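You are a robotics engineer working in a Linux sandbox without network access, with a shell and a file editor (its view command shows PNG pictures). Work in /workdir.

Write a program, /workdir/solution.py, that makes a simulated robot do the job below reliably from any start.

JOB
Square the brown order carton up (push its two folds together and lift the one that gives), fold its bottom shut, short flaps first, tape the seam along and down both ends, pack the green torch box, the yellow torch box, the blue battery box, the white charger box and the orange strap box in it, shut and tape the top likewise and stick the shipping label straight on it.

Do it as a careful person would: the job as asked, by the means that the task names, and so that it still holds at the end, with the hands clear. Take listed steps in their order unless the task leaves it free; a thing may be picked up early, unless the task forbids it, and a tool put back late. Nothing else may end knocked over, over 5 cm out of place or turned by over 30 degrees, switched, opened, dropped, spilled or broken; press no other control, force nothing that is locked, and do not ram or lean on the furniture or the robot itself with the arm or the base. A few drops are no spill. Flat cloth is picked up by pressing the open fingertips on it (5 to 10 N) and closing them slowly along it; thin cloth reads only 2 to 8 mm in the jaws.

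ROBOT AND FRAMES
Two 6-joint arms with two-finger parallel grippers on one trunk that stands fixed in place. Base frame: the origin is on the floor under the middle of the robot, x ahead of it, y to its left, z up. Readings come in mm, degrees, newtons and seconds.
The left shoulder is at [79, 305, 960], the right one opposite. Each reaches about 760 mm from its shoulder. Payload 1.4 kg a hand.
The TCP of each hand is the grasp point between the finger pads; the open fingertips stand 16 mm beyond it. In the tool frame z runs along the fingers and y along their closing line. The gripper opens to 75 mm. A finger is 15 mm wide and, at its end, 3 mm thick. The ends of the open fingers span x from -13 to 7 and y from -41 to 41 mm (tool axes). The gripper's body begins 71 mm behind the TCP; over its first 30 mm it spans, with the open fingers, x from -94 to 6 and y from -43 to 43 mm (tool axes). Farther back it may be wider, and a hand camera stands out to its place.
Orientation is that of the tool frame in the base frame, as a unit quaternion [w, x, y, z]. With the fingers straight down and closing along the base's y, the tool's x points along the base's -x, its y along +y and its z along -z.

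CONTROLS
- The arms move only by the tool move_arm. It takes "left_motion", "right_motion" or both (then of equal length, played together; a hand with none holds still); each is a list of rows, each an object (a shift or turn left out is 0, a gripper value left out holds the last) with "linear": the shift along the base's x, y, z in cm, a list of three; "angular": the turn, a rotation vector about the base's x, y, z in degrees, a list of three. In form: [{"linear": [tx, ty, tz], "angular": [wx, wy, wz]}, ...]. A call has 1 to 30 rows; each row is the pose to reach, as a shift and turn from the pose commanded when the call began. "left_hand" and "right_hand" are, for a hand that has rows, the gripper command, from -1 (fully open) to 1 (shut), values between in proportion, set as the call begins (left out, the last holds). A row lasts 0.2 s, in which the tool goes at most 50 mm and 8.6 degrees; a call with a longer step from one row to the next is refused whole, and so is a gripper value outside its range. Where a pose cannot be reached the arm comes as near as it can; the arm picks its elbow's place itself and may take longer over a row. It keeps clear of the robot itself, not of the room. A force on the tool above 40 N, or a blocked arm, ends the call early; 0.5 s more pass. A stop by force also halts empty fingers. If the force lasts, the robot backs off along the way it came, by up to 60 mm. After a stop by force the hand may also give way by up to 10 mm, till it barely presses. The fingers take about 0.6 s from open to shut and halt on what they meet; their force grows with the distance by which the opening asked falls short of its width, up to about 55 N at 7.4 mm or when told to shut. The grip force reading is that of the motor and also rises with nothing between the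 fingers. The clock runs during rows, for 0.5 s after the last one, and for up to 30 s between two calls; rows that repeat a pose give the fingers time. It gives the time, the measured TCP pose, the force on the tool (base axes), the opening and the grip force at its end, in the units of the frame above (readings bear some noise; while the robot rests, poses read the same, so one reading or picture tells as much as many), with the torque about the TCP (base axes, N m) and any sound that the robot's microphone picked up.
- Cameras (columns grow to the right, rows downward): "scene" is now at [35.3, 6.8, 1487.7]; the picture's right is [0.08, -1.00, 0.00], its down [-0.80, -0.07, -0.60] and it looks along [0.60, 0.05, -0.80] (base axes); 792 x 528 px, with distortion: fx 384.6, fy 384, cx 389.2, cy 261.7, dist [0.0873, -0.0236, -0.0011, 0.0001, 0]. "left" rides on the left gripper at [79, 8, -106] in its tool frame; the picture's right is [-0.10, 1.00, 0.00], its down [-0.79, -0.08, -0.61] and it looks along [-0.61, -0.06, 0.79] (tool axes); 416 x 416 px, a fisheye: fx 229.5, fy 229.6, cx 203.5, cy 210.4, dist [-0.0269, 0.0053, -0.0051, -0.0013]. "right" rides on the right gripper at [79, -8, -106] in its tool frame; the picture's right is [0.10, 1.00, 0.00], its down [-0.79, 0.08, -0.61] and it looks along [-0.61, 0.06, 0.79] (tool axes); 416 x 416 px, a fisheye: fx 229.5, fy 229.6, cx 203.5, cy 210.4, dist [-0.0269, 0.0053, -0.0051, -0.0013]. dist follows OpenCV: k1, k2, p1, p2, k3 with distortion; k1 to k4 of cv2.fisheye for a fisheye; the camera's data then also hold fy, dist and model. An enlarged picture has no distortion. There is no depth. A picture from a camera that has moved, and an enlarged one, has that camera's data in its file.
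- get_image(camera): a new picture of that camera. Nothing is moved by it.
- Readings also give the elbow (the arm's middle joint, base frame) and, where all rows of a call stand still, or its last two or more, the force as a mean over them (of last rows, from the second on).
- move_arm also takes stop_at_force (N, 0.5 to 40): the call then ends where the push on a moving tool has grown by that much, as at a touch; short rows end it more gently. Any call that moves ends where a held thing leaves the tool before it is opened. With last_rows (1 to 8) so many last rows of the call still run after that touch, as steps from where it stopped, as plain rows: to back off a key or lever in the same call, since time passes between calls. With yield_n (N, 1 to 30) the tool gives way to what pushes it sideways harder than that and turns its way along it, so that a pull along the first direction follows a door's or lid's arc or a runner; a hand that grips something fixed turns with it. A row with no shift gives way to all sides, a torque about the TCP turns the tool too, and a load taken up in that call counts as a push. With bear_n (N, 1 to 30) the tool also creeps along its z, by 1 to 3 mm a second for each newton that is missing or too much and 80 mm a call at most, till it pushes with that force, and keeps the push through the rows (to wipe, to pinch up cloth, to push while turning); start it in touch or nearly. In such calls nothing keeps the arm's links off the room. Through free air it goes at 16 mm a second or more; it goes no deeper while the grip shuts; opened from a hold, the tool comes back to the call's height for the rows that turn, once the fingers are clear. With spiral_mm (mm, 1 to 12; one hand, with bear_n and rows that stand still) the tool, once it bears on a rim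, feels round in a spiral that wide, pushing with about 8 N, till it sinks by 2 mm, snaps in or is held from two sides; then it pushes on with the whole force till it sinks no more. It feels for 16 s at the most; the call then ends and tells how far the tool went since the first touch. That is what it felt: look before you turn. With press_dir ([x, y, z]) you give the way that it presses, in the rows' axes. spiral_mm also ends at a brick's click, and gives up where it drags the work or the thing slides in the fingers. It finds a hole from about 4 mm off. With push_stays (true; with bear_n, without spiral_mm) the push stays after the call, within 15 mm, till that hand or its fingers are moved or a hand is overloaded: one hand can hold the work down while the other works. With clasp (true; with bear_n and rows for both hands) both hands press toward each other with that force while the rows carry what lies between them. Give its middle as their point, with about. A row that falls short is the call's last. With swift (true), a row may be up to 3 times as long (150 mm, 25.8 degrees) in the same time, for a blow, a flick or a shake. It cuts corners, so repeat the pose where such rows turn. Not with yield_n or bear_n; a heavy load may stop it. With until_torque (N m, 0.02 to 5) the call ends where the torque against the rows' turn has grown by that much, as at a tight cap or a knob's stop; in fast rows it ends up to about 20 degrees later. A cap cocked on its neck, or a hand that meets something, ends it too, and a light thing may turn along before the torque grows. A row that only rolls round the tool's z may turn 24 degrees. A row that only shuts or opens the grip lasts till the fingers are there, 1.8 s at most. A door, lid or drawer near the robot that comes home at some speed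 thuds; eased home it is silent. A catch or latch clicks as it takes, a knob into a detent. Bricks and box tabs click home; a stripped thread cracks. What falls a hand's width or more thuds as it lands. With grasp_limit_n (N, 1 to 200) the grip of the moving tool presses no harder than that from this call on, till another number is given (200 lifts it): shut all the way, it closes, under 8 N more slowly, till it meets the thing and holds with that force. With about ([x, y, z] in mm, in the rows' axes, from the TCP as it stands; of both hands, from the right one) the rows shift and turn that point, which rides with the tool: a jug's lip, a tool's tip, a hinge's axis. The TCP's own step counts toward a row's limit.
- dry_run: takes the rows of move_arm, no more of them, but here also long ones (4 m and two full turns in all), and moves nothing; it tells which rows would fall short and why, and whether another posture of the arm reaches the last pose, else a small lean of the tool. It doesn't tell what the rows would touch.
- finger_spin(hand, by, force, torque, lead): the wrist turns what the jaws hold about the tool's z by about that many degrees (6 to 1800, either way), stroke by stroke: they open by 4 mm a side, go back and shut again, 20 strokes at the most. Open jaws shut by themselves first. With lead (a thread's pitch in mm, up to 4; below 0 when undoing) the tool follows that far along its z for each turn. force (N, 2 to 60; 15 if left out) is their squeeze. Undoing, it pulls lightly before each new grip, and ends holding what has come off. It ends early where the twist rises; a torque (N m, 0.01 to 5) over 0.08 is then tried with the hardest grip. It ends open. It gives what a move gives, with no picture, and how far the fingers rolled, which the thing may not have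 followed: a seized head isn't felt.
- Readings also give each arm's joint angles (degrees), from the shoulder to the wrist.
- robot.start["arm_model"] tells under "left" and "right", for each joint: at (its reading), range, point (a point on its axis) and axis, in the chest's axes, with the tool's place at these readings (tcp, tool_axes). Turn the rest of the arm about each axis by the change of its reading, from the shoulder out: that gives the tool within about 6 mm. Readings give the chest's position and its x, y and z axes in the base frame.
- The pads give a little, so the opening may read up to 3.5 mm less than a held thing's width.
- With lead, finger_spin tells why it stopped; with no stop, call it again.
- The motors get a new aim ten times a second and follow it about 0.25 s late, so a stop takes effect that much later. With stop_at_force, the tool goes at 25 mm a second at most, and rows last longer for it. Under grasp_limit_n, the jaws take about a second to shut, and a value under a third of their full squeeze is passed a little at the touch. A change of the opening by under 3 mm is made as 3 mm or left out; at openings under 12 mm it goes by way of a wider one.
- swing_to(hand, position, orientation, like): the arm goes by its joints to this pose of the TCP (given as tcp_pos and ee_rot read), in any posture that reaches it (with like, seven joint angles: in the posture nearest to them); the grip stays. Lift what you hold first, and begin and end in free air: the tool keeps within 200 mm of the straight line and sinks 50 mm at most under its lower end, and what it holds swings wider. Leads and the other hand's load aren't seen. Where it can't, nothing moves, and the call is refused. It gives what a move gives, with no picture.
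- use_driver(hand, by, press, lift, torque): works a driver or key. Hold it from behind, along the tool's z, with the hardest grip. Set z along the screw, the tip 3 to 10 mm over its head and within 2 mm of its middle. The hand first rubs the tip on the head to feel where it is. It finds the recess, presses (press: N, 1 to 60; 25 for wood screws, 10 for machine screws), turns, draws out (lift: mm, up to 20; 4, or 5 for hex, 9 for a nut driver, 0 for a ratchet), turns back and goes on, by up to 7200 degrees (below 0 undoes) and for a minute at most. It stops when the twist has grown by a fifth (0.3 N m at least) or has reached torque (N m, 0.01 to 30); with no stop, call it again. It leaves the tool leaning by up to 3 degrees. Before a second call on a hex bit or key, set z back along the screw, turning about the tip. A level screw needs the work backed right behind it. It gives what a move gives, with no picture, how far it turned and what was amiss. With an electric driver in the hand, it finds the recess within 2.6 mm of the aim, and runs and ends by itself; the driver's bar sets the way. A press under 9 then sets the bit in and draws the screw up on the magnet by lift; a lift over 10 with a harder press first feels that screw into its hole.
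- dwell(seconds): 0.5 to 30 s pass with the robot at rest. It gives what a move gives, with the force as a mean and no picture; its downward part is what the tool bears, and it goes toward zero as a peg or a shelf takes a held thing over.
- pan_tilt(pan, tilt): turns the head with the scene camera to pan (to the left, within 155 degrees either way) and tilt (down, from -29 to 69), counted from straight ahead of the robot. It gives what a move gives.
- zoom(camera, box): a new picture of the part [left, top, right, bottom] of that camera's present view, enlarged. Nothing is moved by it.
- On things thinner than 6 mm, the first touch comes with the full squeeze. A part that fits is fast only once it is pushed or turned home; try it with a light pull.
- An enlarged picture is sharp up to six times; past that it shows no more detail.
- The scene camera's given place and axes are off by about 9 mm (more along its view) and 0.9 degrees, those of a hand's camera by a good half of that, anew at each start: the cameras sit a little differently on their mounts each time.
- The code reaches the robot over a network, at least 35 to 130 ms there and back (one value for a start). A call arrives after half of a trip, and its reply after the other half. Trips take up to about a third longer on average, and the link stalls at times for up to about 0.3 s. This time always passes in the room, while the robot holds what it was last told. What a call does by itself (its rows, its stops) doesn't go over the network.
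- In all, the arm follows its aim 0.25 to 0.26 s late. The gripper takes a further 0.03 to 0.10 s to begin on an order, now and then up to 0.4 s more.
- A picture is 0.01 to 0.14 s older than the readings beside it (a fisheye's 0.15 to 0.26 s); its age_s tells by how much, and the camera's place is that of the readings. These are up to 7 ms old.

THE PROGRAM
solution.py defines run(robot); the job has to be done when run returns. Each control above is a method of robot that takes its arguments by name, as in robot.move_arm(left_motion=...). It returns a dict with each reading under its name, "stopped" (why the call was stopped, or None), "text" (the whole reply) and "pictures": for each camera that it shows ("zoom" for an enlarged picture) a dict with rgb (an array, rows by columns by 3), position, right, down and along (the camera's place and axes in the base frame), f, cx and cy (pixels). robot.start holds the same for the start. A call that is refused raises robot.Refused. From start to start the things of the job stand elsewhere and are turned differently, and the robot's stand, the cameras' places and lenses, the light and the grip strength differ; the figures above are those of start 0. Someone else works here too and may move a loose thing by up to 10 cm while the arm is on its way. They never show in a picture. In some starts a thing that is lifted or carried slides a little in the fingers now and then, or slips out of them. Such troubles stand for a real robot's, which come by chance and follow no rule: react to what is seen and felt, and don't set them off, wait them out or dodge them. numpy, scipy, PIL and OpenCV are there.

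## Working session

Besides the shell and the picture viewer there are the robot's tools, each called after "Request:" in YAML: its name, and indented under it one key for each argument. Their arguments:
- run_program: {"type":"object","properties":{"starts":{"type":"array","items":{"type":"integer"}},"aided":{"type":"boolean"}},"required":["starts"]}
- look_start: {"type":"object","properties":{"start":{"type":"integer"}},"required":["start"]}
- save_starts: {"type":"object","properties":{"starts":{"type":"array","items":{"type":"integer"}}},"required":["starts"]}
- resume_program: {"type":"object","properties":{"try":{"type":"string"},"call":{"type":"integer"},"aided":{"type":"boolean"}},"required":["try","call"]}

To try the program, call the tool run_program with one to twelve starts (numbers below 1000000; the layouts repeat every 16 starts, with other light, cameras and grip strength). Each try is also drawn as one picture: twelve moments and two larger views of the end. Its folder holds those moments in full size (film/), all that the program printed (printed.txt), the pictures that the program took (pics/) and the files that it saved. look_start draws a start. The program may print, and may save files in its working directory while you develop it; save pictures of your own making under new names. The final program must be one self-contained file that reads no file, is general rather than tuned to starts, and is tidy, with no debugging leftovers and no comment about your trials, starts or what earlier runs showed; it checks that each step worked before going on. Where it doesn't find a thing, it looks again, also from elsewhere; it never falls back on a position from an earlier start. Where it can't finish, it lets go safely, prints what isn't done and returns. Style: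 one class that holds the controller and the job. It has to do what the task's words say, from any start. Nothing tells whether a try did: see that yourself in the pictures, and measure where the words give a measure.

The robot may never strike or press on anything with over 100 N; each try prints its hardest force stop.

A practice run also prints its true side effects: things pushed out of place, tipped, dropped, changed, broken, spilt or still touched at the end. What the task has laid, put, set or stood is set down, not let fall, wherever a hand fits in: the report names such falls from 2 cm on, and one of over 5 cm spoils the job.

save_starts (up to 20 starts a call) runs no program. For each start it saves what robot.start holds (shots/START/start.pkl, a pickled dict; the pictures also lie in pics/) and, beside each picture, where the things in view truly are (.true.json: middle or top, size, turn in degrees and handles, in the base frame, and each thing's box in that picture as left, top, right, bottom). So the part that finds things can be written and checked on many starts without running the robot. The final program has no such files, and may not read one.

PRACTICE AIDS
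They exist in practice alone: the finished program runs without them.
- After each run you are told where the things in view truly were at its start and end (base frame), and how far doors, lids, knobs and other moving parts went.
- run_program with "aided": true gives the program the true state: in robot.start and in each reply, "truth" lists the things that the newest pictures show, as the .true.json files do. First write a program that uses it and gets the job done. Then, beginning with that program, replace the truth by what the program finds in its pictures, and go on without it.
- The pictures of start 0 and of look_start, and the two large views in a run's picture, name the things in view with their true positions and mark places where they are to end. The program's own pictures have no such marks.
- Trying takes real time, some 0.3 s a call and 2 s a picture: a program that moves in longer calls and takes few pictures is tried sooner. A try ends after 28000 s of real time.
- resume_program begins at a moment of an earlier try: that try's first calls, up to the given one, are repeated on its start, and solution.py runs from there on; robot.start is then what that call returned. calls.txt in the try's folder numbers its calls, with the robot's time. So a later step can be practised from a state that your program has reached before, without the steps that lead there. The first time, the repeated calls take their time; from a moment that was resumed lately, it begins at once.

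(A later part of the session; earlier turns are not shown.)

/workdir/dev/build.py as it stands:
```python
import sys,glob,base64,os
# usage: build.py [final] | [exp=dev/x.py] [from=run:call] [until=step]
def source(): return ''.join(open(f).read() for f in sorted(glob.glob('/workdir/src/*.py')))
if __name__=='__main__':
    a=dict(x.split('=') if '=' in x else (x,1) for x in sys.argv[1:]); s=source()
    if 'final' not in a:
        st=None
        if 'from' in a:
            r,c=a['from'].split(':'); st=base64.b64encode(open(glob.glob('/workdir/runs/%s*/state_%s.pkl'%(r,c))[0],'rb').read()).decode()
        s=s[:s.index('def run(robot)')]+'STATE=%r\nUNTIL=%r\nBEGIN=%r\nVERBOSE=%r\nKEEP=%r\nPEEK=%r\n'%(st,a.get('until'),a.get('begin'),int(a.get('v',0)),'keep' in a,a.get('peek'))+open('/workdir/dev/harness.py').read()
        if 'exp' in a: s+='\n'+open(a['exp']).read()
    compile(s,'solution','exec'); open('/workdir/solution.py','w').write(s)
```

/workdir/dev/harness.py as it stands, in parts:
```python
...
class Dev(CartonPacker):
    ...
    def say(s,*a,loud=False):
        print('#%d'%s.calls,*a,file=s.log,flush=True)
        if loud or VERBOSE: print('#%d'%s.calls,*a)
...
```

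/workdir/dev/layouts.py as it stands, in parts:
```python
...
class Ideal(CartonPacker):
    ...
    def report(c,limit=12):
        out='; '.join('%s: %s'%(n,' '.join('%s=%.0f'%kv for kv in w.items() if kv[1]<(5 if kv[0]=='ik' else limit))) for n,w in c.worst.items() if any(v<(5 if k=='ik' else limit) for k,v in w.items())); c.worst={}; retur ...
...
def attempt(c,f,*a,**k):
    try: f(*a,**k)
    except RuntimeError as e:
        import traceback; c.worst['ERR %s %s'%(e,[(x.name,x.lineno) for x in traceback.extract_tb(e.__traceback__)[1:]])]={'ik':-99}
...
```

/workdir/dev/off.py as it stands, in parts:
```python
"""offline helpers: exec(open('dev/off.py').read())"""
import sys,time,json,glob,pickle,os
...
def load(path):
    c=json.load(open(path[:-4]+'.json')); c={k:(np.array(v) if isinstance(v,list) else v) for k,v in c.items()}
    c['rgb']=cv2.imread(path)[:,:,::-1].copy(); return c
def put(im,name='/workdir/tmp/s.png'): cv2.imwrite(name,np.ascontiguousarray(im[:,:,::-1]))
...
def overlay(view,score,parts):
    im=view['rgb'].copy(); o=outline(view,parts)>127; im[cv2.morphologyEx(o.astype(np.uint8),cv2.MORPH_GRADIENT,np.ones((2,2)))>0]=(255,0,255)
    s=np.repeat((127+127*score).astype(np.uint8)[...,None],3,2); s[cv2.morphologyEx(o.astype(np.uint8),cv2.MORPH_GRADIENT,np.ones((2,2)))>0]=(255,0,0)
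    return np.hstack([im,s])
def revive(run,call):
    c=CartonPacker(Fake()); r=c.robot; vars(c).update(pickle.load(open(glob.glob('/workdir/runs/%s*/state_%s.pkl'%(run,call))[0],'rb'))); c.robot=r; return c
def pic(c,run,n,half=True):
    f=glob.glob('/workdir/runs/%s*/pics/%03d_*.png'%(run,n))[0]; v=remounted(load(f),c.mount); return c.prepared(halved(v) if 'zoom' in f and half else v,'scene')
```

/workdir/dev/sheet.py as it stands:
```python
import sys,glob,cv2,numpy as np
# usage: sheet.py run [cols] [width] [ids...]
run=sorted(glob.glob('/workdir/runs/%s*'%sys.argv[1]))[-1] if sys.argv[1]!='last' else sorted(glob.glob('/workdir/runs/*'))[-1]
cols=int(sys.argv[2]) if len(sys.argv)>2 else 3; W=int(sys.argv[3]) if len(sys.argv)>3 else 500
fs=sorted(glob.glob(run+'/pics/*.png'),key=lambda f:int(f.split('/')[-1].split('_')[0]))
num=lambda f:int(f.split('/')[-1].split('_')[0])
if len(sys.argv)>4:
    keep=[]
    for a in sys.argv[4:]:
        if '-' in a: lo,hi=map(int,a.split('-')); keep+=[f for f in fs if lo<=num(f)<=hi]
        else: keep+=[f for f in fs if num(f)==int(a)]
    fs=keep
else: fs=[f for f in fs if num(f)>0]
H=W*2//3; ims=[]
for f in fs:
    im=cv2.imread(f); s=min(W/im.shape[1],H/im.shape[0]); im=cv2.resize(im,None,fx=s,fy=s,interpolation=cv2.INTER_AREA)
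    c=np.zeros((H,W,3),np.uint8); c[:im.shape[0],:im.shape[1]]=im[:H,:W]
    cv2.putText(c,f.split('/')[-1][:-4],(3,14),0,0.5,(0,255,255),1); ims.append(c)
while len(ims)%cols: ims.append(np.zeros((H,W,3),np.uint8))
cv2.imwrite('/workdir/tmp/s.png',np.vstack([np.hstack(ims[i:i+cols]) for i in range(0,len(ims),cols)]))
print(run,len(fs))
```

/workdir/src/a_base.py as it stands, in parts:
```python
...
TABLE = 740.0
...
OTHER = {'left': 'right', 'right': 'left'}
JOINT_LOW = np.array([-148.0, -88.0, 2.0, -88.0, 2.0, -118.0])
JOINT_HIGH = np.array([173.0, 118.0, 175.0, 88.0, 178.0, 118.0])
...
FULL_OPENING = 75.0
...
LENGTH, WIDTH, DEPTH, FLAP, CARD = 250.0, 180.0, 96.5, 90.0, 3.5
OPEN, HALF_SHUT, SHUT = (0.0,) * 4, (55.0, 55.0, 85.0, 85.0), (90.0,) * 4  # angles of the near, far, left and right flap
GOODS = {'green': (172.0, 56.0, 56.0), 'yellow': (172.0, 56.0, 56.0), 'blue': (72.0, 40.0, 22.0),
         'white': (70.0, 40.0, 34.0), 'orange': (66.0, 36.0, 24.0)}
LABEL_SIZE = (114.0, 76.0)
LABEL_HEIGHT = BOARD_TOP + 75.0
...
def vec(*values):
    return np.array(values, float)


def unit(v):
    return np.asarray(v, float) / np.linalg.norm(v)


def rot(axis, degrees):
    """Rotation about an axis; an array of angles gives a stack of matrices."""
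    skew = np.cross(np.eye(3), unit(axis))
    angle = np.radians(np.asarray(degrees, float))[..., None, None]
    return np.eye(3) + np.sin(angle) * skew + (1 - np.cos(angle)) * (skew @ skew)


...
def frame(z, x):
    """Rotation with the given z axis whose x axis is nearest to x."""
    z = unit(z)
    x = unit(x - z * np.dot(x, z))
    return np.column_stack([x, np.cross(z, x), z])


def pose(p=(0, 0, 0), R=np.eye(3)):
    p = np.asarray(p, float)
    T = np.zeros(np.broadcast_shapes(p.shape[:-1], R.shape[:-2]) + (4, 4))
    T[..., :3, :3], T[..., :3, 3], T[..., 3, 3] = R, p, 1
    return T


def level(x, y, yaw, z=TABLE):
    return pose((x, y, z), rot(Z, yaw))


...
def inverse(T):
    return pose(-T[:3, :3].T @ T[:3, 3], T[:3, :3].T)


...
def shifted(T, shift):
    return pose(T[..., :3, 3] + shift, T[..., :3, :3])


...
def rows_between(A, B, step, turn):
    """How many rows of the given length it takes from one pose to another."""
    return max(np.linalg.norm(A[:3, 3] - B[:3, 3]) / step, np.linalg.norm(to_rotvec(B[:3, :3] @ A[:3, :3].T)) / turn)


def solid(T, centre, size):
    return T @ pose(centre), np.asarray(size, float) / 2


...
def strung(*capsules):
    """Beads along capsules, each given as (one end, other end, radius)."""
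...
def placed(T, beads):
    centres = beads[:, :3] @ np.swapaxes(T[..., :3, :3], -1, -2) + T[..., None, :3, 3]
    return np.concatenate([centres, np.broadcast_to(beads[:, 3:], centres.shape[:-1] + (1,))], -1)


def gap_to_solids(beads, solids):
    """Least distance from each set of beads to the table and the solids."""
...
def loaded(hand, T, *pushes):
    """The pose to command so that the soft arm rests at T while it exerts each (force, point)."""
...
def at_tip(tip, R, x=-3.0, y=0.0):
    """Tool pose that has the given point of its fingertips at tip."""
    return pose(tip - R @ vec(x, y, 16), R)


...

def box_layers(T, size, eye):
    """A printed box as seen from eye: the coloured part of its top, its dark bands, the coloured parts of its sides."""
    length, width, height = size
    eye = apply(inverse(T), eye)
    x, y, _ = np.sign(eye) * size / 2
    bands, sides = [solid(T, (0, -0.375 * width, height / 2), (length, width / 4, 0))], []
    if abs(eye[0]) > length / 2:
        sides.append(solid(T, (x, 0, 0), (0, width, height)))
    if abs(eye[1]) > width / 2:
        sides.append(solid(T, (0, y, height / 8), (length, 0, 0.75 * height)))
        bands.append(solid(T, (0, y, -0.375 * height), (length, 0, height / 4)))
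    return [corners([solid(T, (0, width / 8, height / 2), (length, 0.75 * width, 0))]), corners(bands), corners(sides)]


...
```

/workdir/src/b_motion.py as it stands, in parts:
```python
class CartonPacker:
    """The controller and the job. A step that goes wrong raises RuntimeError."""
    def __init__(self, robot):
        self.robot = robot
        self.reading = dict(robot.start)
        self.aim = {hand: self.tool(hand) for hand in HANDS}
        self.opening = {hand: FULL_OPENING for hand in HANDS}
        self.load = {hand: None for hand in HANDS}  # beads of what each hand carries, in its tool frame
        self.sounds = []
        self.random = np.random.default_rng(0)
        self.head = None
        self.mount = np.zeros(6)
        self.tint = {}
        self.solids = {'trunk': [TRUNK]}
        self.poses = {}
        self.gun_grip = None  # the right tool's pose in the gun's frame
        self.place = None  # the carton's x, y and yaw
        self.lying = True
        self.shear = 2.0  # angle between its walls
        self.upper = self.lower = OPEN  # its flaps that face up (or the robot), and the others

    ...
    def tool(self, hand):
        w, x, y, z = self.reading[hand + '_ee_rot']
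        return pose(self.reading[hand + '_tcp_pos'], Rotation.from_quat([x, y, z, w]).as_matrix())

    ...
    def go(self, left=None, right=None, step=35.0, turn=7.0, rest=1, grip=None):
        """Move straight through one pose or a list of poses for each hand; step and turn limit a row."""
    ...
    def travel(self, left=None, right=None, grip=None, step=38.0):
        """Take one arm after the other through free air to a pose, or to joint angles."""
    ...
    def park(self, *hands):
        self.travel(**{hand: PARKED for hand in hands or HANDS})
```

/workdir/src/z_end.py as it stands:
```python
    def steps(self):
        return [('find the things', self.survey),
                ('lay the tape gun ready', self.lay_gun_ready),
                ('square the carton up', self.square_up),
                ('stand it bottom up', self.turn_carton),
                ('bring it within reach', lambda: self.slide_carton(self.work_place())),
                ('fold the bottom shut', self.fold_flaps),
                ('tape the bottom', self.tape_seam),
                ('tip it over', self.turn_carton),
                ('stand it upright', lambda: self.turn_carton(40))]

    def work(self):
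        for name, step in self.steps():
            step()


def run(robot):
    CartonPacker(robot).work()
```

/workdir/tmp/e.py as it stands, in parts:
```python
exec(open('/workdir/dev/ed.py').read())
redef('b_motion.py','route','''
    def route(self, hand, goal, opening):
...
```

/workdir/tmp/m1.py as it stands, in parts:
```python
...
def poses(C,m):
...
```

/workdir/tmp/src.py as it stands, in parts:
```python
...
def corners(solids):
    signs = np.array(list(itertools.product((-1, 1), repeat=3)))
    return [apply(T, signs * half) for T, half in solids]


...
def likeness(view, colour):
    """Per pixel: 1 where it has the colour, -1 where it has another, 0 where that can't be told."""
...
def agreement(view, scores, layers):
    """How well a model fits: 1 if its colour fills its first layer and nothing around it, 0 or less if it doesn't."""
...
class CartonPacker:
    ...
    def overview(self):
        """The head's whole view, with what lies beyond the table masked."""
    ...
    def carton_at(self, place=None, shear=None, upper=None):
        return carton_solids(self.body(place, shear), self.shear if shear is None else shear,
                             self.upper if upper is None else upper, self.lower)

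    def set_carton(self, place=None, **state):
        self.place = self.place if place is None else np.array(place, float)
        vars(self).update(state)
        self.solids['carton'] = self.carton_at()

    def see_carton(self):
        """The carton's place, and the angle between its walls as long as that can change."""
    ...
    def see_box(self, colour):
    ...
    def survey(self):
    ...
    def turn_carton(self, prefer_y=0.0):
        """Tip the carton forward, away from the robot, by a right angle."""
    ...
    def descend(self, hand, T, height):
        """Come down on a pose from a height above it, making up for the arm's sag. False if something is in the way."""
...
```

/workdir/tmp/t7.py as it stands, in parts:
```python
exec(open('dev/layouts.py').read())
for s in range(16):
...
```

```bash
cd /workdir; cat runs/078_start9/log.txt | cut -c1-220; ls runs/078_start9/pics | tail -20; tail -20 runs/078_start9/calls.txt | cut -c1-150
```

```text
#162 STEP 7 tip it over t=311
#163 travel:684<reach_for:933 l p [444.5 196.8 878.2] lag [-0.4 -0.6  0.1] F [ 0.2 -0.6  0.8] w 74.9 q [  8  11 155 -57  74   3]
#164 travel:684<reach_for:933 r p [ 453.8 -202.   879.5] lag [-1.3  1.5 -1.2] F [ 0.6 -0.4  0.4] w 74.9 q [  5  13 152 -55  69   2]
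#165 zoom close_up:722<locate:771 (([346.0, -5.0, 879.0], -90.0, 90), 'kbf 90 lbf 90 ltf 0 lw 89.6 rbf 90 rtf -0 rw 89.6')
#166 zoom close_up:722<guesses:759 (([346.0, -5.0, 879.0], -90.0, 90), 'kbf 90 lbf 90 ltf 0 lw 89.6 rbf 90 rtf -0 rw 89.6')
#167 zoom close_up:722<locate:771 (([346.0, -5.0, 879.0], -90.0, 90), 'kbf 90 lbf 90 ltf 0 lw 89.6 rbf 90 rtf -0 rw 89.6')
#168 get_image overview:707<guesses:764 (([346.0, -5.0, 879.0], -90.0, 90), 'kbf 90 fbf 90.2 lbf 90 ltf 0 lw 89.6 rbf 90 rtf -0 rw 89.6')
#169 zoom close_up:722<locate:771 (([346.0, -5.0, 879.0], -90.0, 90), 'kbf 90 fbf 90.2 lbf 90 ltf 0 lw 89.6 rbf 90 rtf -0 rw 89.6')
#171 get_image overview:707<guesses:764 (([346.0, -5.0, 879.0], -90.0, 90), 'kbf 90 kw 90.4 fbf 90.2 lbf 90 ltf 0 lw 89.6 rbf 90 rtf -0 rw 89.6')
#173 get_image overview:707<guesses:767 (([346.0, -5.0, 879.0], -90.0, 90), 'kbf 90 fbf 90.2 lbf 90 ltf 0 lw 89.6 rbf 90 rtf -0 rw 89.6')
#174 zoom close_up:722<locate:771 (([346.0, -5.0, 879.0], -90.0, 90), 'kbf 90 fbf 90.2 lbf 90 ltf 0 lw 89.6 rbf 90 rtf -0 rw 89.6')
#176 get_image overview:707<guesses:764 (([346.0, -5.0, 879.0], -90.0, 90), 'kbf 90 kw 90.4 fbf 90.2 lbf 90 ltf 0 lw 89.6 rbf 90 rtf -0 rw 89.6')
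#178 get_image overview:707<guesses:767 (([346.0, -5.0, 879.0], -90.0, 90), 'kbf 90 fbf 90.2 lbf 90 ltf 0 lw 89.6 rbf 90 rtf -0 rw 89.6')
#179 zoom close_up:722<locate:771 (([346.0, -5.0, 879.0], -90.0, 90), 'kbf 90 fbf 90.2 lbf 90 ltf 0 lw 89.6 rbf 90 rtf -0 rw 89.6')
#179 FAILED RuntimeError('the carton is not to be seen') locate:781<see_carton:812<wrapped:1387<reach_for:934<carry_carton:1047<turn_carton:1074
#179 END step 7 t=330 cpu=5
202_zoom.json
202_zoom.png
203_zoom.json
203_zoom.png
204_scene.json
204_scene.png
205_zoom.json
205_zoom.png
207_scene.json
207_scene.png
209_scene.json
209_scene.png
210_zoom.json
210_zoom.png
212_scene.json
212_scene.png
214_scene.json
214_scene.png
215_zoom.json
215_zoom.png
160 302.4 s move_arm
161 305.8 s move_arm
162 311.1 s move_arm
163 316.6 s move_arm
164 322.0 s move_arm
165 322.1 s zoom
166 322.3 s zoom
167 322.6 s zoom
168 322.7 s get_image
169 323.6 s zoom
170 325.1 s pan_tilt
171 325.3 s get_image
172 326.8 s pan_tilt
173 326.8 s get_image
174 327.3 s zoom
175 328.8 s pan_tilt
176 328.8 s get_image
177 330.3 s pan_tilt
178 330.4 s get_image
179 330.8 s zoom
```

```bash
cd /workdir; cat > tmp/v1.py <<'E'
exec(open('dev/off.py').read())
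c=revive('078',164); print(c.place,c.upper,c.lower,c.lying)
ims=[]
for n in (201,203):
    v=pic(c,'078',n); sc=likeness(v,'brown'); m=[corners(c.carton_at())]
    print(agreement(v,[sc],m)); ims.append(overlay(v,sc,m[0]))
put(np.vstack(ims))
E
python3 tmp/v1.py
```

```text
[445.5  -2.2   1.2] (90.0, 90.0, 90.0, 90.0) (0.0, 0.0, 0.0, 0.0) False
0.4208553596098368
0.4199194807844189
```

View /workdir/tmp/s.png

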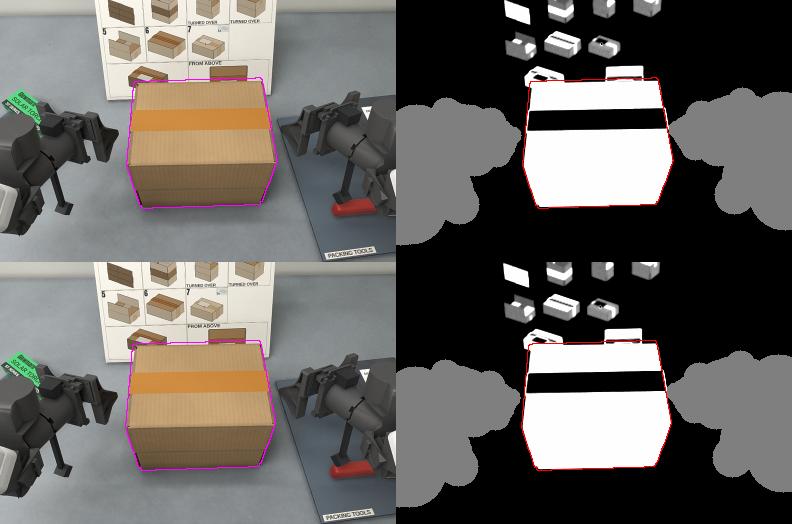

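```bash
cd /workdir; cat > tmp/v1.py <<'E'
exec(open('dev/off.py').read())
c=revive('078',164)
v=pic(c,'078',201)
for name,(r,k) in dict(tape=(120,200),card=(145,200),card2=(95,200),wall=(178,200)).items():
    print(name,[np.round(float(np.median(t[r-3:r+3,k-20:k+20])),2) for t in v['tones']])
for n in range(1,30):
    f=glob.glob('runs/078*/pics/%03d_*.png'%n)
    if f: print(n,f[0].split('/')[-1],end=' ')
E
python3 tmp/v1.py; grep -n "brown\|'orange'" src/*.py | cut -c1-170
```

```text
tape [np.float64(8.21), np.float64(1.17), np.float64(-0.06)]
card [np.float64(5.33), np.float64(0.56), np.float64(0.25)]
card2 [np.float64(5.44), np.float64(0.57), np.float64(0.09)]
wall [np.float64(4.63), np.float64(0.58), np.float64(-0.25)]
src/a_base.py:34:         'white': (70.0, 40.0, 34.0), 'orange': (66.0, 36.0, 24.0)}
src/a_base.py:50:    'brown': ((-9, 20), (0.29, 1.0), (-3, 3)),
src/a_base.py:54:    'orange': ((-6, 16), (0.65, 9), (-3, 3)),
src/a_base.py:459:    elif colour not in ('brown', 'red'):
src/c_sight.py:122:            return [likeness(view, 'brown') * (outline(view, flaps) == 0)]
src/c_sight.py:134:        scores = [likeness(view, 'brown')]
src/c_sight.py:188:        nearer = fitted(view, [likeness(view, 'brown')], model, vec(*self.place, -OUTLINE_GAIN), (3, 3, 1, 8))[3]
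```

```bash
cd /workdir; python3 - <<'E'
import sys; sys.path.insert(0,'dev'); from ed import *
sub('a_base.py',"(0.29, 1.0), (-3, 3)),","(0.29, 1.8), (-3, 3)),")
sub('a_base.py',"""LABEL_SIZE =""","""TORCHES, SMALL_GOODS = ('green', 'yellow'), ('blue', 'white', 'orange')
LABEL_SIZE =""")
sub('a_base.py',"""JOINT_LOW =""","""LEFT_SHOULDER = np.array([60.0, 300.0, 960.0])
JOINT_LOW =""")
sub('a_base.py',"""def box_layers(""","""def box_grip(size, offset=0.0, lean=0.0):
    \"\"\"The tool's pose in the frame of a box that it holds by its sides, offset from the box's middle.\"\"\"
    length, _, height = size
    return at_tip(vec(-offset, 0, height / 2 - (28 if length > 100 else 13)), rot(Y, lean) @ frame(-Z, X))


def box_beads(size):
    length, width, height = size
    radius = 0.6 * height
    x, y = length / 2 - 0.7 * radius, max(0, width / 2 - 0.8 * radius)
    return strung(((-x, -y, 0), (x, -y, 0), radius), ((-x, y, 0), (x, y, 0), radius))


def box_layers(""")
sub('z_end.py',"""lambda: self.turn_carton(40))]""","""lambda: self.turn_carton(40)),
                ('pack the boxes', self.pack)]""")
sub('b_motion.py',"""        self.place = None  #""","""        self.packed = []
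        self.middle_lane = None  # between the torch boxes, in the carton's frame
        self.place = None  #""")
E
cat > src/f_pack.py <<'E'
    # ------------------------------------------------------------ packing

    def plan_grip(self, colour, offset, B=None):
        """The most upright way to take a box: the tool's pose, its lean along the box and its opening. None if there is none."""
        B = self.poses[colour] if B is None else B
        size, torch = GOODS[colour], colour in TORCHES
        opening = min(FULL_OPENING, size[1] + 26)
        tilts = np.linspace(-1, 1, 9) * (24 if torch else 12)
        options = sorted(itertools.product((0, 180), tilts, (0, -7, 7, -14, 14)), key=lambda option: abs(option[1]) + abs(option[2]))
        grips = np.array([B @ pose(R=rot(Z, flip) @ rot(X, tilt)) @ box_grip(size, offset, lean) for flip, tilt, lean in options])
        obstacles = self.obstacles(colour, 'order board')
        rooms = np.minimum(*(self.room('left', T, obstacles, opening) for T in (grips, grips @ pose(-55 * Z))))
        for wanted in (3, -1):
            for T, (_, _, lean), room in zip(grips, options, rooms):
                if room > wanted:
                    return T, lean, opening
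        return None

    def way_nearer(self, colour):
        """The shift toward the left shoulder that brings a box within the hand's reach, and whether its way is free."""
        B = self.poses[colour]
        inward = unit((LEFT_SHOULDER - B[:3, 3]) * (1, 1, 0))
        alone, self.solids = self.solids, {}
        distance = next((distance for distance in range(0, 200, 10) if self.plan_grip(colour, 0, shifted(B, distance * inward))), 100)
        self.solids = alone
        others = [part for name in GOODS if name != colour for part in self.solids.get(name, [])]
        return (distance + 15) * inward, gap_to_solids(placed(shifted(B, distance * inward + 9 * Z), box_beads(GOODS[colour])), others) > 0

    def draw_nearer(self, colour):
        """Press the shut fingers on a box at its far edge and slide it toward the robot."""
        B, size = self.poses[colour], np.array(GOODS[colour])
        shift = self.way_nearer(colour)[0]
        outward = -unit(shift)
        edge = np.min(size[:2] / 2 / np.abs(outward @ B[:3, :2]))
        obstacles, options = self.obstacles(colour), []
        for beyond, slant, side in itertools.product((6, -4, -14, -24), range(25, 70, 5), (1, -1)):
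            tip = B[:3, 3] + (edge + beyond) * outward + (size[2] / 2 - max(0, beyond) / 2) * Z
            T = at_tip(tip, frame(outward * np.tan(np.radians(slant)) - Z, side * np.cross(Z, outward)))
            room = self.room('left', np.array([T, shifted(T, 30 * Z), shifted(T, shift)]), obstacles, 0).min()
            options.append((min(room, 8) + 0.15 * beyond - 0.05 * slant, room, T, tip))
        _, room, T, tip = max(options, key=lambda option: option[0])
        if room < -2:
            raise RuntimeError(f'the {colour} box is out of reach')
        self.travel(left=shifted(T, 30 * Z), grip={'left': 0})
        pressing = [loaded('left', shifted(T, share * shift), (-5 * Z - 4 * outward * (share > 0), tip + share * shift)) for share in (0, 0.1, 1)]
        self.go(left=[T, pressing[0]], step=10, rest=2)
        self.go(left=pressing[1:], step=10, rest=2)
        self.go(left=[shifted(T, shift + 5 * outward), shifted(T, shift + 5 * outward + 50 * Z)], step=20)
        self.poses[colour] = shifted(B, shift)
        self.park('left')

    def take_box(self, colour, offset):
        """Returns the tool's lean along the box."""
        size, misses = GOODS[colour], 0
        for _ in range(9):
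            self.see_box(colour)
            B, plan = self.poses[colour], self.plan_grip(colour, offset)
            if plan is None:
                self.draw_nearer(colour)
                continue
            T, lean, opening = plan
            T = shifted(T, (0, 8, -8)[misses % 3] * B[:3, 1])
            self.travel(left=T @ pose(-55 * Z), grip={'left': opening})
            self.see_box(colour)
            if rows_between(B, self.poses[colour], 8, 6) > 1:
                continue
            if self.descend('left', T, 45):
                self.grip('left', 0, rest=5)
                if self.width('left') > min(size) - 6:
                    self.load['left'] = placed(inverse(box_grip(size, offset, lean)), box_beads(size))
                    del self.solids[colour]
                    self.go(left=shifted(self.tool('left'), 15 * Z) @ pose(-45 * Z), step=15)
                    return lean
                self.grip('left', opening)
            misses += 1
            self.go(left=T @ pose(-55 * Z))
            self.park('left')
        raise RuntimeError(f'the {colour} box could not be taken')

    def floor(self):
        """Frame in the middle of the upright carton's floor, with x along the carton."""
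        return level(*self.place, TABLE + 2 * CARD + 0.5) @ pose(R=rot(Z, 90))

    def set_in(self, T, opening):
        """Lower the left hand into the middle of the carton, set its box down with the tool at T, and open."""
        floor = self.floor()
        aside = floor[:3, 1] * (floor[:3, 1] @ (T - floor)[:3, 3])
        entry = shifted(T, (995 - T[2, 3]) * Z - 0.6 * aside)
        self.travel(left=entry, step=30)
        self.go(left=[shifted(T, 90 * Z - 0.6 * aside)], step=20, rest=0)
        if not self.descend('left', T, 60):
            raise RuntimeError('something is in the way in the carton')
        self.load['left'] = None
        self.grip('left', opening)
        return entry

    def spread(self, side):
        """Put the shut fingers down beside the torch box just set in, and open them to push the torch boxes to the walls."""
        floor = self.floor()
        middle = floor @ box_grip(GOODS['green']) @ pose(-34 * Z)
        beside = shifted(middle, -side * 10 * floor[:3, 1])
        self.go(left=shifted(self.aim['left'], 45 * Z), step=15, rest=0)
        self.go(left=shifted(beside, 45 * Z), step=15, grip={'left': 0})
        if not self.descend('left', shifted(beside, 6 * Z), 40):
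            raise RuntimeError('the torch boxes lie askew')
        self.go(left=shifted(self.aim['left'], (middle - beside)[:3, 3]), step=5, rest=2)
        for opening in (20, 40, 57):
            self.grip('left', opening, rest=2)
        lane = floor[:3, 1] @ (self.tool('left') - floor)[:3, 3]
        self.go(left=shifted(self.aim['left'], 40 * Z), step=15, grip={'left': 40})
        return shifted(floor, lane * floor[:3, 1])

    def pack_box(self, colour):
        size, count = GOODS[colour], len(self.packed)
        if colour in TORCHES:
            side = (-1, 1)[count]
            lean = self.take_box(colour, 0)
            self.see_carton()
            entry = self.set_in(self.floor() @ pose((-1.3 * lean, 35 * side, size[2] / 2 + 1)) @ box_grip(size, 0, lean), FULL_OPENING)
            self.packed.append(colour)
            lane = self.spread(side)
        else:
            end = (-1, 1, -1)[count - 2]
            under = GOODS[self.packed[2]][2] if count == 4 else 0
            self.take_box(colour, 18 * end)
            self.see_carton()
            B = self.floor() @ self.middle_lane @ pose((39 * end, 0, under + size[2] / 2 + 7))
            entry = self.set_in(B @ box_grip(size, 18 * end), size[1] + 7)
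            self.packed.append(colour)
        self.go(left=[shifted(self.aim['left'], 40 * Z), entry], step=25)
        self.park('left')
        self.see_carton()
        if colour in TORCHES:
            self.middle_lane = inverse(self.floor()) @ lane

    def pack(self):
        """In the order listed, except that a box which blocks the way to another goes in before it."""
        for group in (TORCHES, SMALL_GOODS):
            while waiting := [colour for colour in group if colour not in self.packed]:
                for colour in waiting:
                    self.see_box(colour)
                self.pack_box(next((colour for colour in waiting if self.way_nearer(colour)[1]), waiting[0]))

E
cat > tmp/t6.py <<'E'
exec(open('dev/layouts.py').read())
_d=CartonPacker.draw_nearer
def dn(c,k):
    c.info.append('draw %s %.0f'%(k,np.linalg.norm(c.way_nearer(k)[0]))); c.skip=(k,); _d(c,k); c.skip=(); c.solids[k]=[solid(c.poses[k],(0,0,0),GOODS[k])]
CartonPacker.draw_nearer=dn
_t=CartonPacker.take_box
def tb(c,k,o):
    c.fakew={}; g=c.grip
    def grip(h,op,rest=4):
        g(h,op,rest); c.fakew={'left':GOODS[k][1]} if op==0 else {}
    c.grip=grip; c.skip=(k,); l=_t(c,k,o); del c.grip; c.skip=(); c.fakew={}; T=c.plan_grip(k,o)[0]
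    c.info.append('%s %d/%d'%(k[0],l,np.degrees(np.arcsin(abs(T[2,1]))))); return l
CartonPacker.take_box=tb
def one(s):
    t=time.time(); c=Ideal(s); c.lying=False; c.shear=90.; c.lower=SHUT; r,l=c.lane(); c.set_carton((400,np.clip(40,r+150,l-150),0)); c.info=[]
    attempt(c,c.pack); return ' '.join(map(str,(s,c.place,c.info,'%.0fs'%(time.time()-t),c.report(3))))
from multiprocessing import Pool
for o in Pool(2).imap(one,[int(a) for a in sys.argv[1:]] or range(16)): print(o,flush=True)
E
python3 tmp/t6.py 2>&1 | cut -c1-420
```

```text
multiprocessing.pool.RemoteTraceback: 
"""
Traceback (most recent call last):
  File "/workdir/tmp/t6.py", line 16, in one
    attempt(c,c.pack); return ' '.join(map(str,(s,c.place,c.info,'%.0fs'%(time.time()-t),c.report(3))))
    ~~~~~~~^^^^^^^^^^
  File "<string>", line 41, in attempt
  File "/workdir/tmp/src.py", line 1458, in pack
    self.pack_box(next((colour for colour in waiting if self.way_nearer(colour)[1]), waiting[0]))
    ~~~~~~~~~~~~~^^^^^^^^^^^^^^^^^^^^^^^^^^^^^^^^^^^^^^^^^^^^^^^^^^^^^^^^^^^^^^^^^^^^^^^^^^^^^^^^
  File "/workdir/tmp/src.py", line 1433, in pack_box
    lean = self.take_box(colour, 0)
  File "/workdir/tmp/t6.py", line 11, in tb
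    c.grip=grip; c.skip=(k,); l=_t(c,k,o); del c.grip; c.skip=(); c.fakew={}; T=c.plan_grip(k,o)[0]
                                                                                ~~~~~~~~~~~~~~~~^^^
TypeError: 'NoneType' object is not subscriptable
"""

The above exception was the direct cause of the following exception:

Traceback (most recent call last):
  File "/workdir/tmp/t6.py", line 18, in <module>
    for o in Pool(2).imap(one,[int(a) for a in sys.argv[1:]] or range(16)): print(o,flush=True)
             ~~~~~~~~~~~~^^^^^^^^^^^^^^^^^^^^^^^^^^^^^^^^^^^^^^^^^^^^^^^^^
TypeError: 'NoneType' object is not subscriptable
```

```bash
cd /workdir; sed -i 's/c.grip=grip; c.skip=(k,); l=_t(c,k,o); del c.grip; c.skip=(); c.fakew={}; T=c.plan_grip(k,o)\[0\]/c.grip=grip; c.skip=(k,); l=_t(c,k,o); del c.grip; c.skip=(); c.fakew={}; T=c.aim["left"]/' tmp/t6.py; python3 tmp/t6.py 2>&1 | cut -c1-420
```

```text
0 [400.  40.   0.] ['draw green 15', 'draw green 15', 'draw green 15', 'draw green 15', 'draw green 15', 'draw green 15', 'g 0/6'] 4s draw_nearer:1362: yellow=-24; draw_nearer:1363: yellow=-32 order board=-8; draw_nearer:1364: yellow=-29; descend:1184: green=2 yellow=2; take_box:1384: green=-27 yellow=-27; take_box:1388: yellow=-47; ERR the left arm does not reach that far [('pack', 1458), ('pack_box', 1435), ('set_i
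1 [400.  40.   0.] ['g 0/0'] 0s ERR the left arm does not reach that far [('pack', 1458), ('pack_box', 1435), ('set_in', 1405), ('travel', 695)]: ik=-99
2 [400.   52.7   0. ] ['g 0/0'] 0s ERR the left arm does not reach that far [('pack', 1458), ('pack_box', 1435), ('set_in', 1405), ('travel', 695)]: ik=-99
3 [400.  40.   0.] ['g 0/12'] 0s travel:1379: ik=4; descend:1181: ik=-1; descend:1184: ik=0 yellow=2; take_box:1384: ik=4; take_box:1388: ik=2; ERR the left arm does not reach that far [('pack', 1458), ('pack_box', 1435), ('set_in', 1405), ('travel', 695)]: ik=-99
4 [400.  40.   0.] ['y 0/24'] 0s ERR the left arm does not reach that far [('pack', 1458), ('pack_box', 1435), ('set_in', 1405), ('travel', 695)]: ik=-99
5 [400.  40.   0.] ['g 0/5'] 0s ERR the left arm does not reach that far [('pack', 1458), ('pack_box', 1435), ('set_in', 1405), ('travel', 695)]: ik=-99
6 [400.  40.   0.] ['g 0/0'] 0s ERR the left arm does not reach that far [('pack', 1458), ('pack_box', 1435), ('set_in', 1405), ('travel', 695)]: ik=-99
7 [400.  40.   0.] ['g 0/0'] 0s ERR the left arm does not reach that far [('pack', 1458), ('pack_box', 1435), ('set_in', 1405), ('travel', 695)]: ik=-99
8 [400.  40.   0.] ['draw green 15', 'draw green 15', 'draw green 15', 'draw green 15', 'draw green 15', 'draw green 15', 'draw green 15', 'g 0/0'] 4s travel:1360: ik=5; draw_nearer:1362: yellow=-29; draw_nearer:1363: yellow=-33 order board=-8; draw_nearer:1364: yellow=-31; descend:1184: yellow=-1; take_box:1384: green=-27 yellow=-27; take_box:1388: yellow=-47; ERR the left arm does not reach that far [('pack', 1458)
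9 [400.  40.   0.] ['g 0/6'] 1s ERR the left arm does not reach that far [('pack', 1458), ('pack_box', 1435), ('set_in', 1405), ('travel', 695)]: ik=-99
10 [400.  40.   0.] ['g 0/0'] 0s ERR the left arm does not reach that far [('pack', 1458), ('pack_box', 1435), ('set_in', 1405), ('travel', 695)]: ik=-99
11 [400.  40.   0.] ['draw green 25', 'draw green 15', 'draw green 15', 'draw green 15', 'draw green 15', 'draw green 15', 'g 14/12', 'y 14/11', 'b 0/0'] 6s travel:1360: ik=4; draw_nearer:1362: yellow=-3; draw_nearer:1363: yellow=-17 order board=-9; draw_nearer:1364: yellow=-5; travel:704: ik=1; descend:1181: ik=-2; descend:1184: ik=0 green=1 yellow=1; take_box:1384: ik=4 green=-29; take_box:1388: ik=5 yellow=-15; tr
12 [400.  40.   0.] ['g 0/0'] 0s take_box:1388: ik=4; ERR the left arm does not reach that far [('pack', 1458), ('pack_box', 1435), ('set_in', 1405), ('travel', 695)]: ik=-99
13 [400.  40.   0.] ['draw green 15', 'draw green 15', 'draw green 15', 'draw green 15', 'draw green 15', 'draw green 15', 'draw green 15', 'g -7/0'] 4s draw_nearer:1362: yellow=-23; draw_nearer:1363: yellow=-32 order board=-9; draw_nearer:1364: yellow=-24 order board=-0; travel:1379: ik=4; descend:1181: ik=3; descend:1184: ik=3; take_box:1384: ik=3 green=-27 yellow=-27; take_box:1388: ik=3 yellow=-47; ERR the left a
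14 [400.  40.   0.] ['g 0/6'] 0s ERR the left arm does not reach that far [('pack', 1458), ('pack_box', 1435), ('set_in', 1405), ('travel', 695)]: ik=-99
15 [400.  40.   0.] ['g -7/5'] 0s descend:1181: ik=4; ERR the left arm does not reach that far [('pack', 1458), ('pack_box', 1435), ('set_in', 1405), ('travel', 695)]: ik=-99
```

```bash
cd /workdir; python3 - <<'E'
import sys; sys.path.insert(0,'dev'); from ed import *
sub('f_pack.py',"def draw_nearer(self, colour):","def draw_nearer(self, colour, shift):")
sub('f_pack.py',"        shift = self.way_nearer(colour)[0]\n","")
sub('f_pack.py',"self.draw_nearer(colour)","self.draw_nearer(colour, self.way_nearer(colour)[0])")
E
cat > dev/e40.py <<'E'
def main(c):
    c.survey()
    def tr(k):
        t=[v for n,v in c.truth.items() if n.startswith(k) and 'size' in v][0]; return np.array(t['centre']),t['yaw'],t['tilt']
    far=np.linalg.norm(c.poses['green'][:2,3]-(60,300))
    todo=[('yellow',90),('green',90)] if far>700 else [('yellow',28),('green',25)] if far>600 else [('green',100),('yellow',100),('blue',90),('white',90),('orange',100)]
    for k,d in todo:
        B=c.poses[k]; s=d*unit((LEFT_SHOULDER-B[:3,3])*(1,1,0)); a={n:tr(n) for n in GOODS}
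        try: c.draw_nearer(k,s)
        except RuntimeError as e: c.say(k,e,loud=True); c.park('left')
        c.overview(); c.say(k,'want',s[:2],' '.join('%s %s %.0f t%d'%(n[0],(tr(n)[0]-a[n][0]),tr(n)[1]-a[n][1],tr(n)[2]) for n in GOODS if np.abs(tr(n)[0]-a[n][0]).max()>0),loud=True)
        for n in GOODS: c.see_box(n)
E
python3 dev/build.py exp=dev/e40.py
```

```text
(no output)
```

Request:
run_program:
  starts: [4,7]
  aided: true

```text
start 4: the program ran to its end; ended at 77 s after 60 calls; force stops 0; side effects: none; picture: runs/079_start4/film.png
truly, at the start (base frame, mm): green torch box middle [758.0, 442.0, 776.0], turned -66.0 degrees; brown order carton inside top [467.0, 75.0, 833.0], turned -86.0 degrees; yellow torch box middle [676.0, 405.0, 776.0], turned -66.0 degrees; blue battery box middle [582.0, 420.0, 759.0], turned -66.0 degrees; white charger box middle [625.0, 325.0, 765.0], turned -66.0 degrees; orange strap box middle [540.0, 344.0, 760.0], turned -66.0 degrees; shipping label middle [552.0, -481.0, 823.0], turned -97.0 degrees; brown order carton back bottom flap middle [430.0, -108.0, 752.0], turned to 0.0 degrees (shut 90.0, open 0.0); brown order carton front bottom flap middle [416.0, 71.0, 742.0], turned to 0.0 degrees (shut 90.0, open 0.0); brown order carton left bottom flap middle [417.0, 107.0, 749.0], turned to 0.0 degrees (shut 90.0, open 0.0); brown order carton back wall middle [523.0, -101.0, 752.0], turned to 178.0 degrees (shut 90.0, open 0.0); brown order carton left wall middle [507.0, 114.0, 749.0], turned to 2.0 degrees (shut 90.0, open 0.0); brown order carton back top flap middle [617.0, -93.0, 752.0], turned to 0.0 degrees (shut 90.0, open 0.0); brown order carton front top flap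 middle [603.0, 86.0, 742.0], turned to 0.0 degrees (shut 90.0, open 0.0); brown order carton left top flap middle [596.0, 121.0, 749.0], turned to 0.0 degrees (shut 90.0, open 0.0); red tape gun middle [504.0, -319.0, 777.0], turned -7.0 degrees
truly, at the end (base frame, mm): brown order carton middle [509.0, 79.0, 742.0], turned -86.0 degrees; green torch box middle [696.0, 436.0, 776.0], turned -73.0 degrees; brown order carton inside top [467.0, 75.0, 833.0], turned -86.0 degrees; yellow torch box middle [593.0, 396.0, 776.0], turned -66.0 degrees; blue battery box middle [534.0, 412.0, 759.0], turned -66.0 degrees; white charger box middle [576.0, 317.0, 765.0], turned -66.0 degrees; orange strap box middle [524.0, 340.0, 760.0], turned -66.0 degrees; shipping label middle [552.0, -481.0, 823.0], turned -97.0 degrees
truly, parts that move: brown order carton back bottom flap turns from 90 (shut) to 0 (open) degrees: 0 at the start, 0 to 0 on the way, 0 at the end; brown order carton front bottom flap turns from 90 (shut) to 0 (open) degrees: 0 at the start, 0 to 0 on the way, 0 at the end; brown order carton left bottom flap turns from 90 (shut) to 0 (open) degrees: 0 at the start, 0 to 0 on the way, 0 at the end; brown order carton back wall turns from 90 (shut) to 0 (open) degrees: 178 at the start, 178 to 178 on the way, 178 at the end; brown order carton left wall turns from 90 (shut) to 0 (open) degrees: 2 at the start, 2 to 2 on the way, 2 at the end; brown order carton back top flap turns from 90 (shut) to 0 (open) degrees: 0 at the start, 0 to 0 on the way, 0 at the end; brown order carton front top flap turns from 90 (shut) to 0 (open) degrees: 0 at the start, 0 to 0 on the way, 0 at the end; brown order carton left top flap turns from 90 (shut) to 0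 (open) degrees: 0 at the start, 0 to 0 on the way, 0 at the end
#41 yellow want [-88.7 -15.2] y [-83.  -9.   0.] 0 t0 b [-48.  -8.   0.] 0 t0 w [-49.  -8.   0.] 0 t0 o [-15.  -4.   0.] 0 t0
#44 see_box blue [542.4 416.6 759. ] err [8.4 4.6 0. ] -0.0
#48 see_box orange [533.  344.3 760. ] err [8.  4.3 0. ] 4.7
#51 ! draw_nearer:1362<main:1567 ['stopped in row 15 (left hand): the arm was blocked (hand on something outside); the commanded pose is now the measured one']
#51 green stopped in row 15 (left hand): the arm was blocked (hand on something outside); the commanded pose is now the measured one
#53 green want [-88.2 -18. ] g [-62.  -6.   0.] -7 t0 o [-1.  0.  0.] 0 t0
#54 see_box green [700.6 438.1 776. ] err [4.6 2.1 0. ] 5.4
#58 END step 0 t=73 cpu=18

start 7: the program ran to its end; ended at 130 s after 94 calls; force stops 0; side effects: none; picture: runs/079_start7/film.png
truly, at the start (base frame, mm): green torch box middle [536.0, 411.0, 776.0], turned 97.0 degrees; brown order carton inside top [394.0, 126.0, 833.0], turned -81.0 degrees; yellow torch box middle [626.0, 422.0, 776.0], turned 97.0 degrees; blue battery box middle [711.0, 380.0, 759.0], turned 97.0 degrees; white charger box middle [699.0, 483.0, 765.0], turned 97.0 degrees; orange strap box middle [775.0, 440.0, 760.0], turned 97.0 degrees; shipping label middle [559.0, -421.0, 823.0], turned -95.0 degrees; brown order carton back bottom flap middle [372.0, -60.0, 752.0], turned to 0.0 degrees (shut 90.0, open 0.0); brown order carton front bottom flap middle [343.0, 118.0, 742.0], turned to 0.0 degrees (shut 90.0, open 0.0); brown order carton left bottom flap middle [342.0, 153.0, 749.0], turned to 0.0 degrees (shut 90.0, open 0.0); brown order carton back wall middle [464.0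, -45.0, 752.0], turned to 178.0 degrees (shut 90.0, open 0.0); brown order carton left wall middle [430.0, 167.0, 749.0], turned to 2.0 degrees (shut 90.0, open 0.0); brown order carton back top flap middle [557.0, -30.0, 752.0], turned to 0.0 degrees (shut 90.0, open 0.0); brown order carton left top flap middle [519.0, 181.0, 749.0], turned to 0.0 degrees (shut 90.0, open 0.0); brown order carton front top flap middle [529.0, 147.0, 742.0], turned to 0.0 degrees (shut 90.0, open 0.0); red tape gun middle [507.0, -260.0, 777.0], turned -5.0 degrees
truly, at the end (base frame, mm): green torch box middle [463.0, 402.0, 768.0], turned 94.0 degrees; brown order carton inside top [394.0, 126.0, 833.0], turned -81.0 degrees; yellow torch box middle [520.0, 403.0, 776.0], turned 94.0 degrees; blue battery box middle [588.0, 367.0, 759.0], turned 101.0 degrees; white charger box middle [613.0, 463.0, 765.0], turned 97.0 degrees; orange strap box middle [747.0, 437.0, 766.0], turned 98.0 degrees; shipping label middle [559.0, -421.0, 823.0], turned -95.0 degrees
truly, parts that move: brown order carton back bottom flap turns from 90 (shut) to 0 (open) degrees: 0 at the start, 0 to 0 on the way, 0 at the end; brown order carton front bottom flap turns from 90 (shut) to 0 (open) degrees: 0 at the start, 0 to 0 on the way, 0 at the end; brown order carton left bottom flap turns from 90 (shut) to 0 (open) degrees: 0 at the start, 0 to 0 on the way, 0 at the end; brown order carton back wall turns from 90 (shut) to 0 (open) degrees: 178 at the start, 178 to 178 on the way, 178 at the end; brown order carton left wall turns from 90 (shut) to 0 (open) degrees: 2 at the start, 2 to 2 on the way, 2 at the end; brown order carton back top flap turns from 90 (shut) to 0 (open) degrees: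 0 at the start, 0 to 0 on the way, 0 at the end; brown order carton left top flap turns from 90 (shut) to 0 (open) degrees: 0 at the start, 0 to 0 on the way, 0 at the end; brown order carton front top flap turns from 90 (shut) to 0 (open) degrees: 0 at the start, 0 to 0 on the way, 0 at the end
#41 green want [-97.5 -22.4] g [-58.  -8.  -3.] 0 t11
#42 see_box green [474.6 398.9 776. ] err [-3.4 -4.1  3. ] 0.3
#45 see_box white [688.  480.9 765. ] err [-11.   -2.1   0. ] -0.3
#52 yellow want [-97.8 -20.8] g [-9. -1. -1.] 0 t9 y [-97. -18.   0.] 0 t0
#53 see_box green [465.3 396.7 776. ] err [-3.7 -5.3  4. ] 0.1
#63 blue want [-89.4 -10.8] b [-88.  -6.   0.] 0 t0
#64 see_box green [465.4 396.6 776. ] err [-3.6 -5.4  4. ] -0.1
#74 white want [-86.5 -24.7] g [ 0. -1.  0.] 0 t9 w [-86. -20.   0.] 0 t0
#75 see_box green [465.2 396.6 776. ] err [-3.8 -4.4  4. ] -0.3
#85 orange want [-98.2 -18.9] g [-6.  1. -4.] -3 t0 y [-9. -1.  0.] -3 t0 b [-35.  -7.   0.] 4 t0 o [-28.  -3.   6.] 1 t90
#86 see_box green [459.4 395.5 776. ] err [-3.6 -6.5  8. ] 0.1
#92 see_box orange [754.3 437.8 760. ] err [ 7.3  0.8 -6. ] -7.7
#92 END step 0 t=126 cpu=18
```

```bash
cd /workdir; grep -E "draw_nearer" runs/079_start4/log.txt | cut -c1-170; echo; grep -E "draw_nearer" runs/079_start7/log.txt | tail -12| cut -c1-170; python3 dev/sheet.py 079_start7 3 400 >/dev/null; ls runs/079_start7/film
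```

```text
#36 travel:701<draw_nearer:1359 l p [697.1 411.8 848.4] lag [ 3.1  0.8 -4.4] F [-1.9 -0.4 -0.7] w 0.0 q [ -5  65  46  34  92 -86]
#37 draw_nearer:1361<main:1567 l p [700.7 412.3 820. ] lag [-29.6  -6.3 -50.3] F [-2.7  0.2  6.1] w 0.0 q [ -5  68  45  32  93 -86]
#38 draw_nearer:1362<main:1567 l p [612.9 399.6 817.5] lag [-58.8  -9.9 -57.3] F [3.8 1.5 6. ] w 0.0 q [ -5  46  89  10  93 -86]
#39 draw_nearer:1363<main:1567 l p [615.1 398.3 859.2] lag [ 1.5 -0.1  5. ] F [ 0.9 -0.5 -1. ] w 0.0 q [ -5  42  85  19  93 -86]
#49 travel:701<draw_nearer:1359 l p [766.7 446.8 846.1] lag [ 0.6  0.9 -2.9] F [-3.6 -0.8  0.5] w 0.0 q [ -8  77  36  13  93 -87]
#50 draw_nearer:1361<main:1567 l p [768.2 447.4 819.2] lag [-32.1  -6.5 -70.6] F [-1.2  0.3  5.1] w 0.0 q [ -8  80  36   9  93 -88]
#51 ! draw_nearer:1362<main:1567 ['stopped in row 15 (left hand): the arm was blocked (hand on something outside); the commanded pose is now the measured one']

#58 travel:701<draw_nearer:1359 l p [719.6 382.4 814.4] lag [-0.7  0.2 -1.3] F [ 1.9  0.1 -0.1] w 0.0 q [ -3  76  30  38  92 -86]
#59 draw_nearer:1361<main:1567 l p [712.  381.2 774.2] lag [-23.3  -3.6 -36.3] F [-1.4 -0.3  5.5] w 0.0 q [ -3  78  34  35  92 -86]
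#60 draw_nearer:1362<main:1567 l p [619.7 373.5 773.1] lag [-49.6  -6.6 -45.1] F [2.3 1.6 5.2] w 0.0 q [ -2  53  86   9  93 -86]
#61 draw_nearer:1363<main:1567 l p [634.6 373.6 829. ] lag [ 0.  -1.2  4.2] F [-0.5  0.5 -0.7] w 0.0 q [ -2  48  81  16  93 -86]
#69 travel:701<draw_nearer:1359 l p [716.9 490.7 829.8] lag [-2.8 -0.5 -8.7] F [4.2 1.2 1.6] w 0.0 q [-12  76  30  33  92 -87]
#70 draw_nearer:1361<main:1567 l p [708.8 488.6 784.4] lag [-24.7  -8.2 -43.3] F [-1.2 -1.3  4.9] w 0.0 q [-12  79  34  29  92 -87]
#71 draw_nearer:1362<main:1567 l p [620.1 466.2 782.8] lag [-49.2 -14.4 -52.1] F [2.5 1.7 5.7] w 0.0 q [-11  54  85   4  93 -86]
#72 draw_nearer:1363<main:1567 l p [631.9 467.3 837.8] lag [ 0.7 -0.5  3.5] F [ 0.1  0.4 -0.2] w 0.0 q [-11  49  82  10  93 -86]
#80 travel:701<draw_nearer:1359 l p [765.9 439.4 812.5] lag [-0.1 -0.2 -1.3] F [-2.  -0.2  1.6] w 0.0 q [ -7  79  39   8  93 -88]
#81 draw_nearer:1361<main:1567 l p [759.8 437.5 769.3] lag [-26.7  -4.9 -51.6] F [-0.4  0.   5. ] w 0.0 q [ -7  83  38   6  93 -87]
#82 draw_nearer:1362<main:1567 l p [646.  419.9 746.9] lag [-30.2  -5.9 -37.2] F [2.6 0.1 4.7] w 0.0 q [ -6  60  91 -19  94 -86]
#83 draw_nearer:1363<main:1567 l p [671.4 422.5 824.9] lag [ 1.2 -1.3  6.4] F [-1.4  1.  -0.3] w 0.0 q [ -6  53  89 -16  94 -87]
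00_0s.png
01_10s.png
02_15s.png
03_25s.png
04_26s.png
05_47s.png
06_59s.png
07_73s.png
08_86s.png
09_106s.png
10_126s.png
11_130s.png
```

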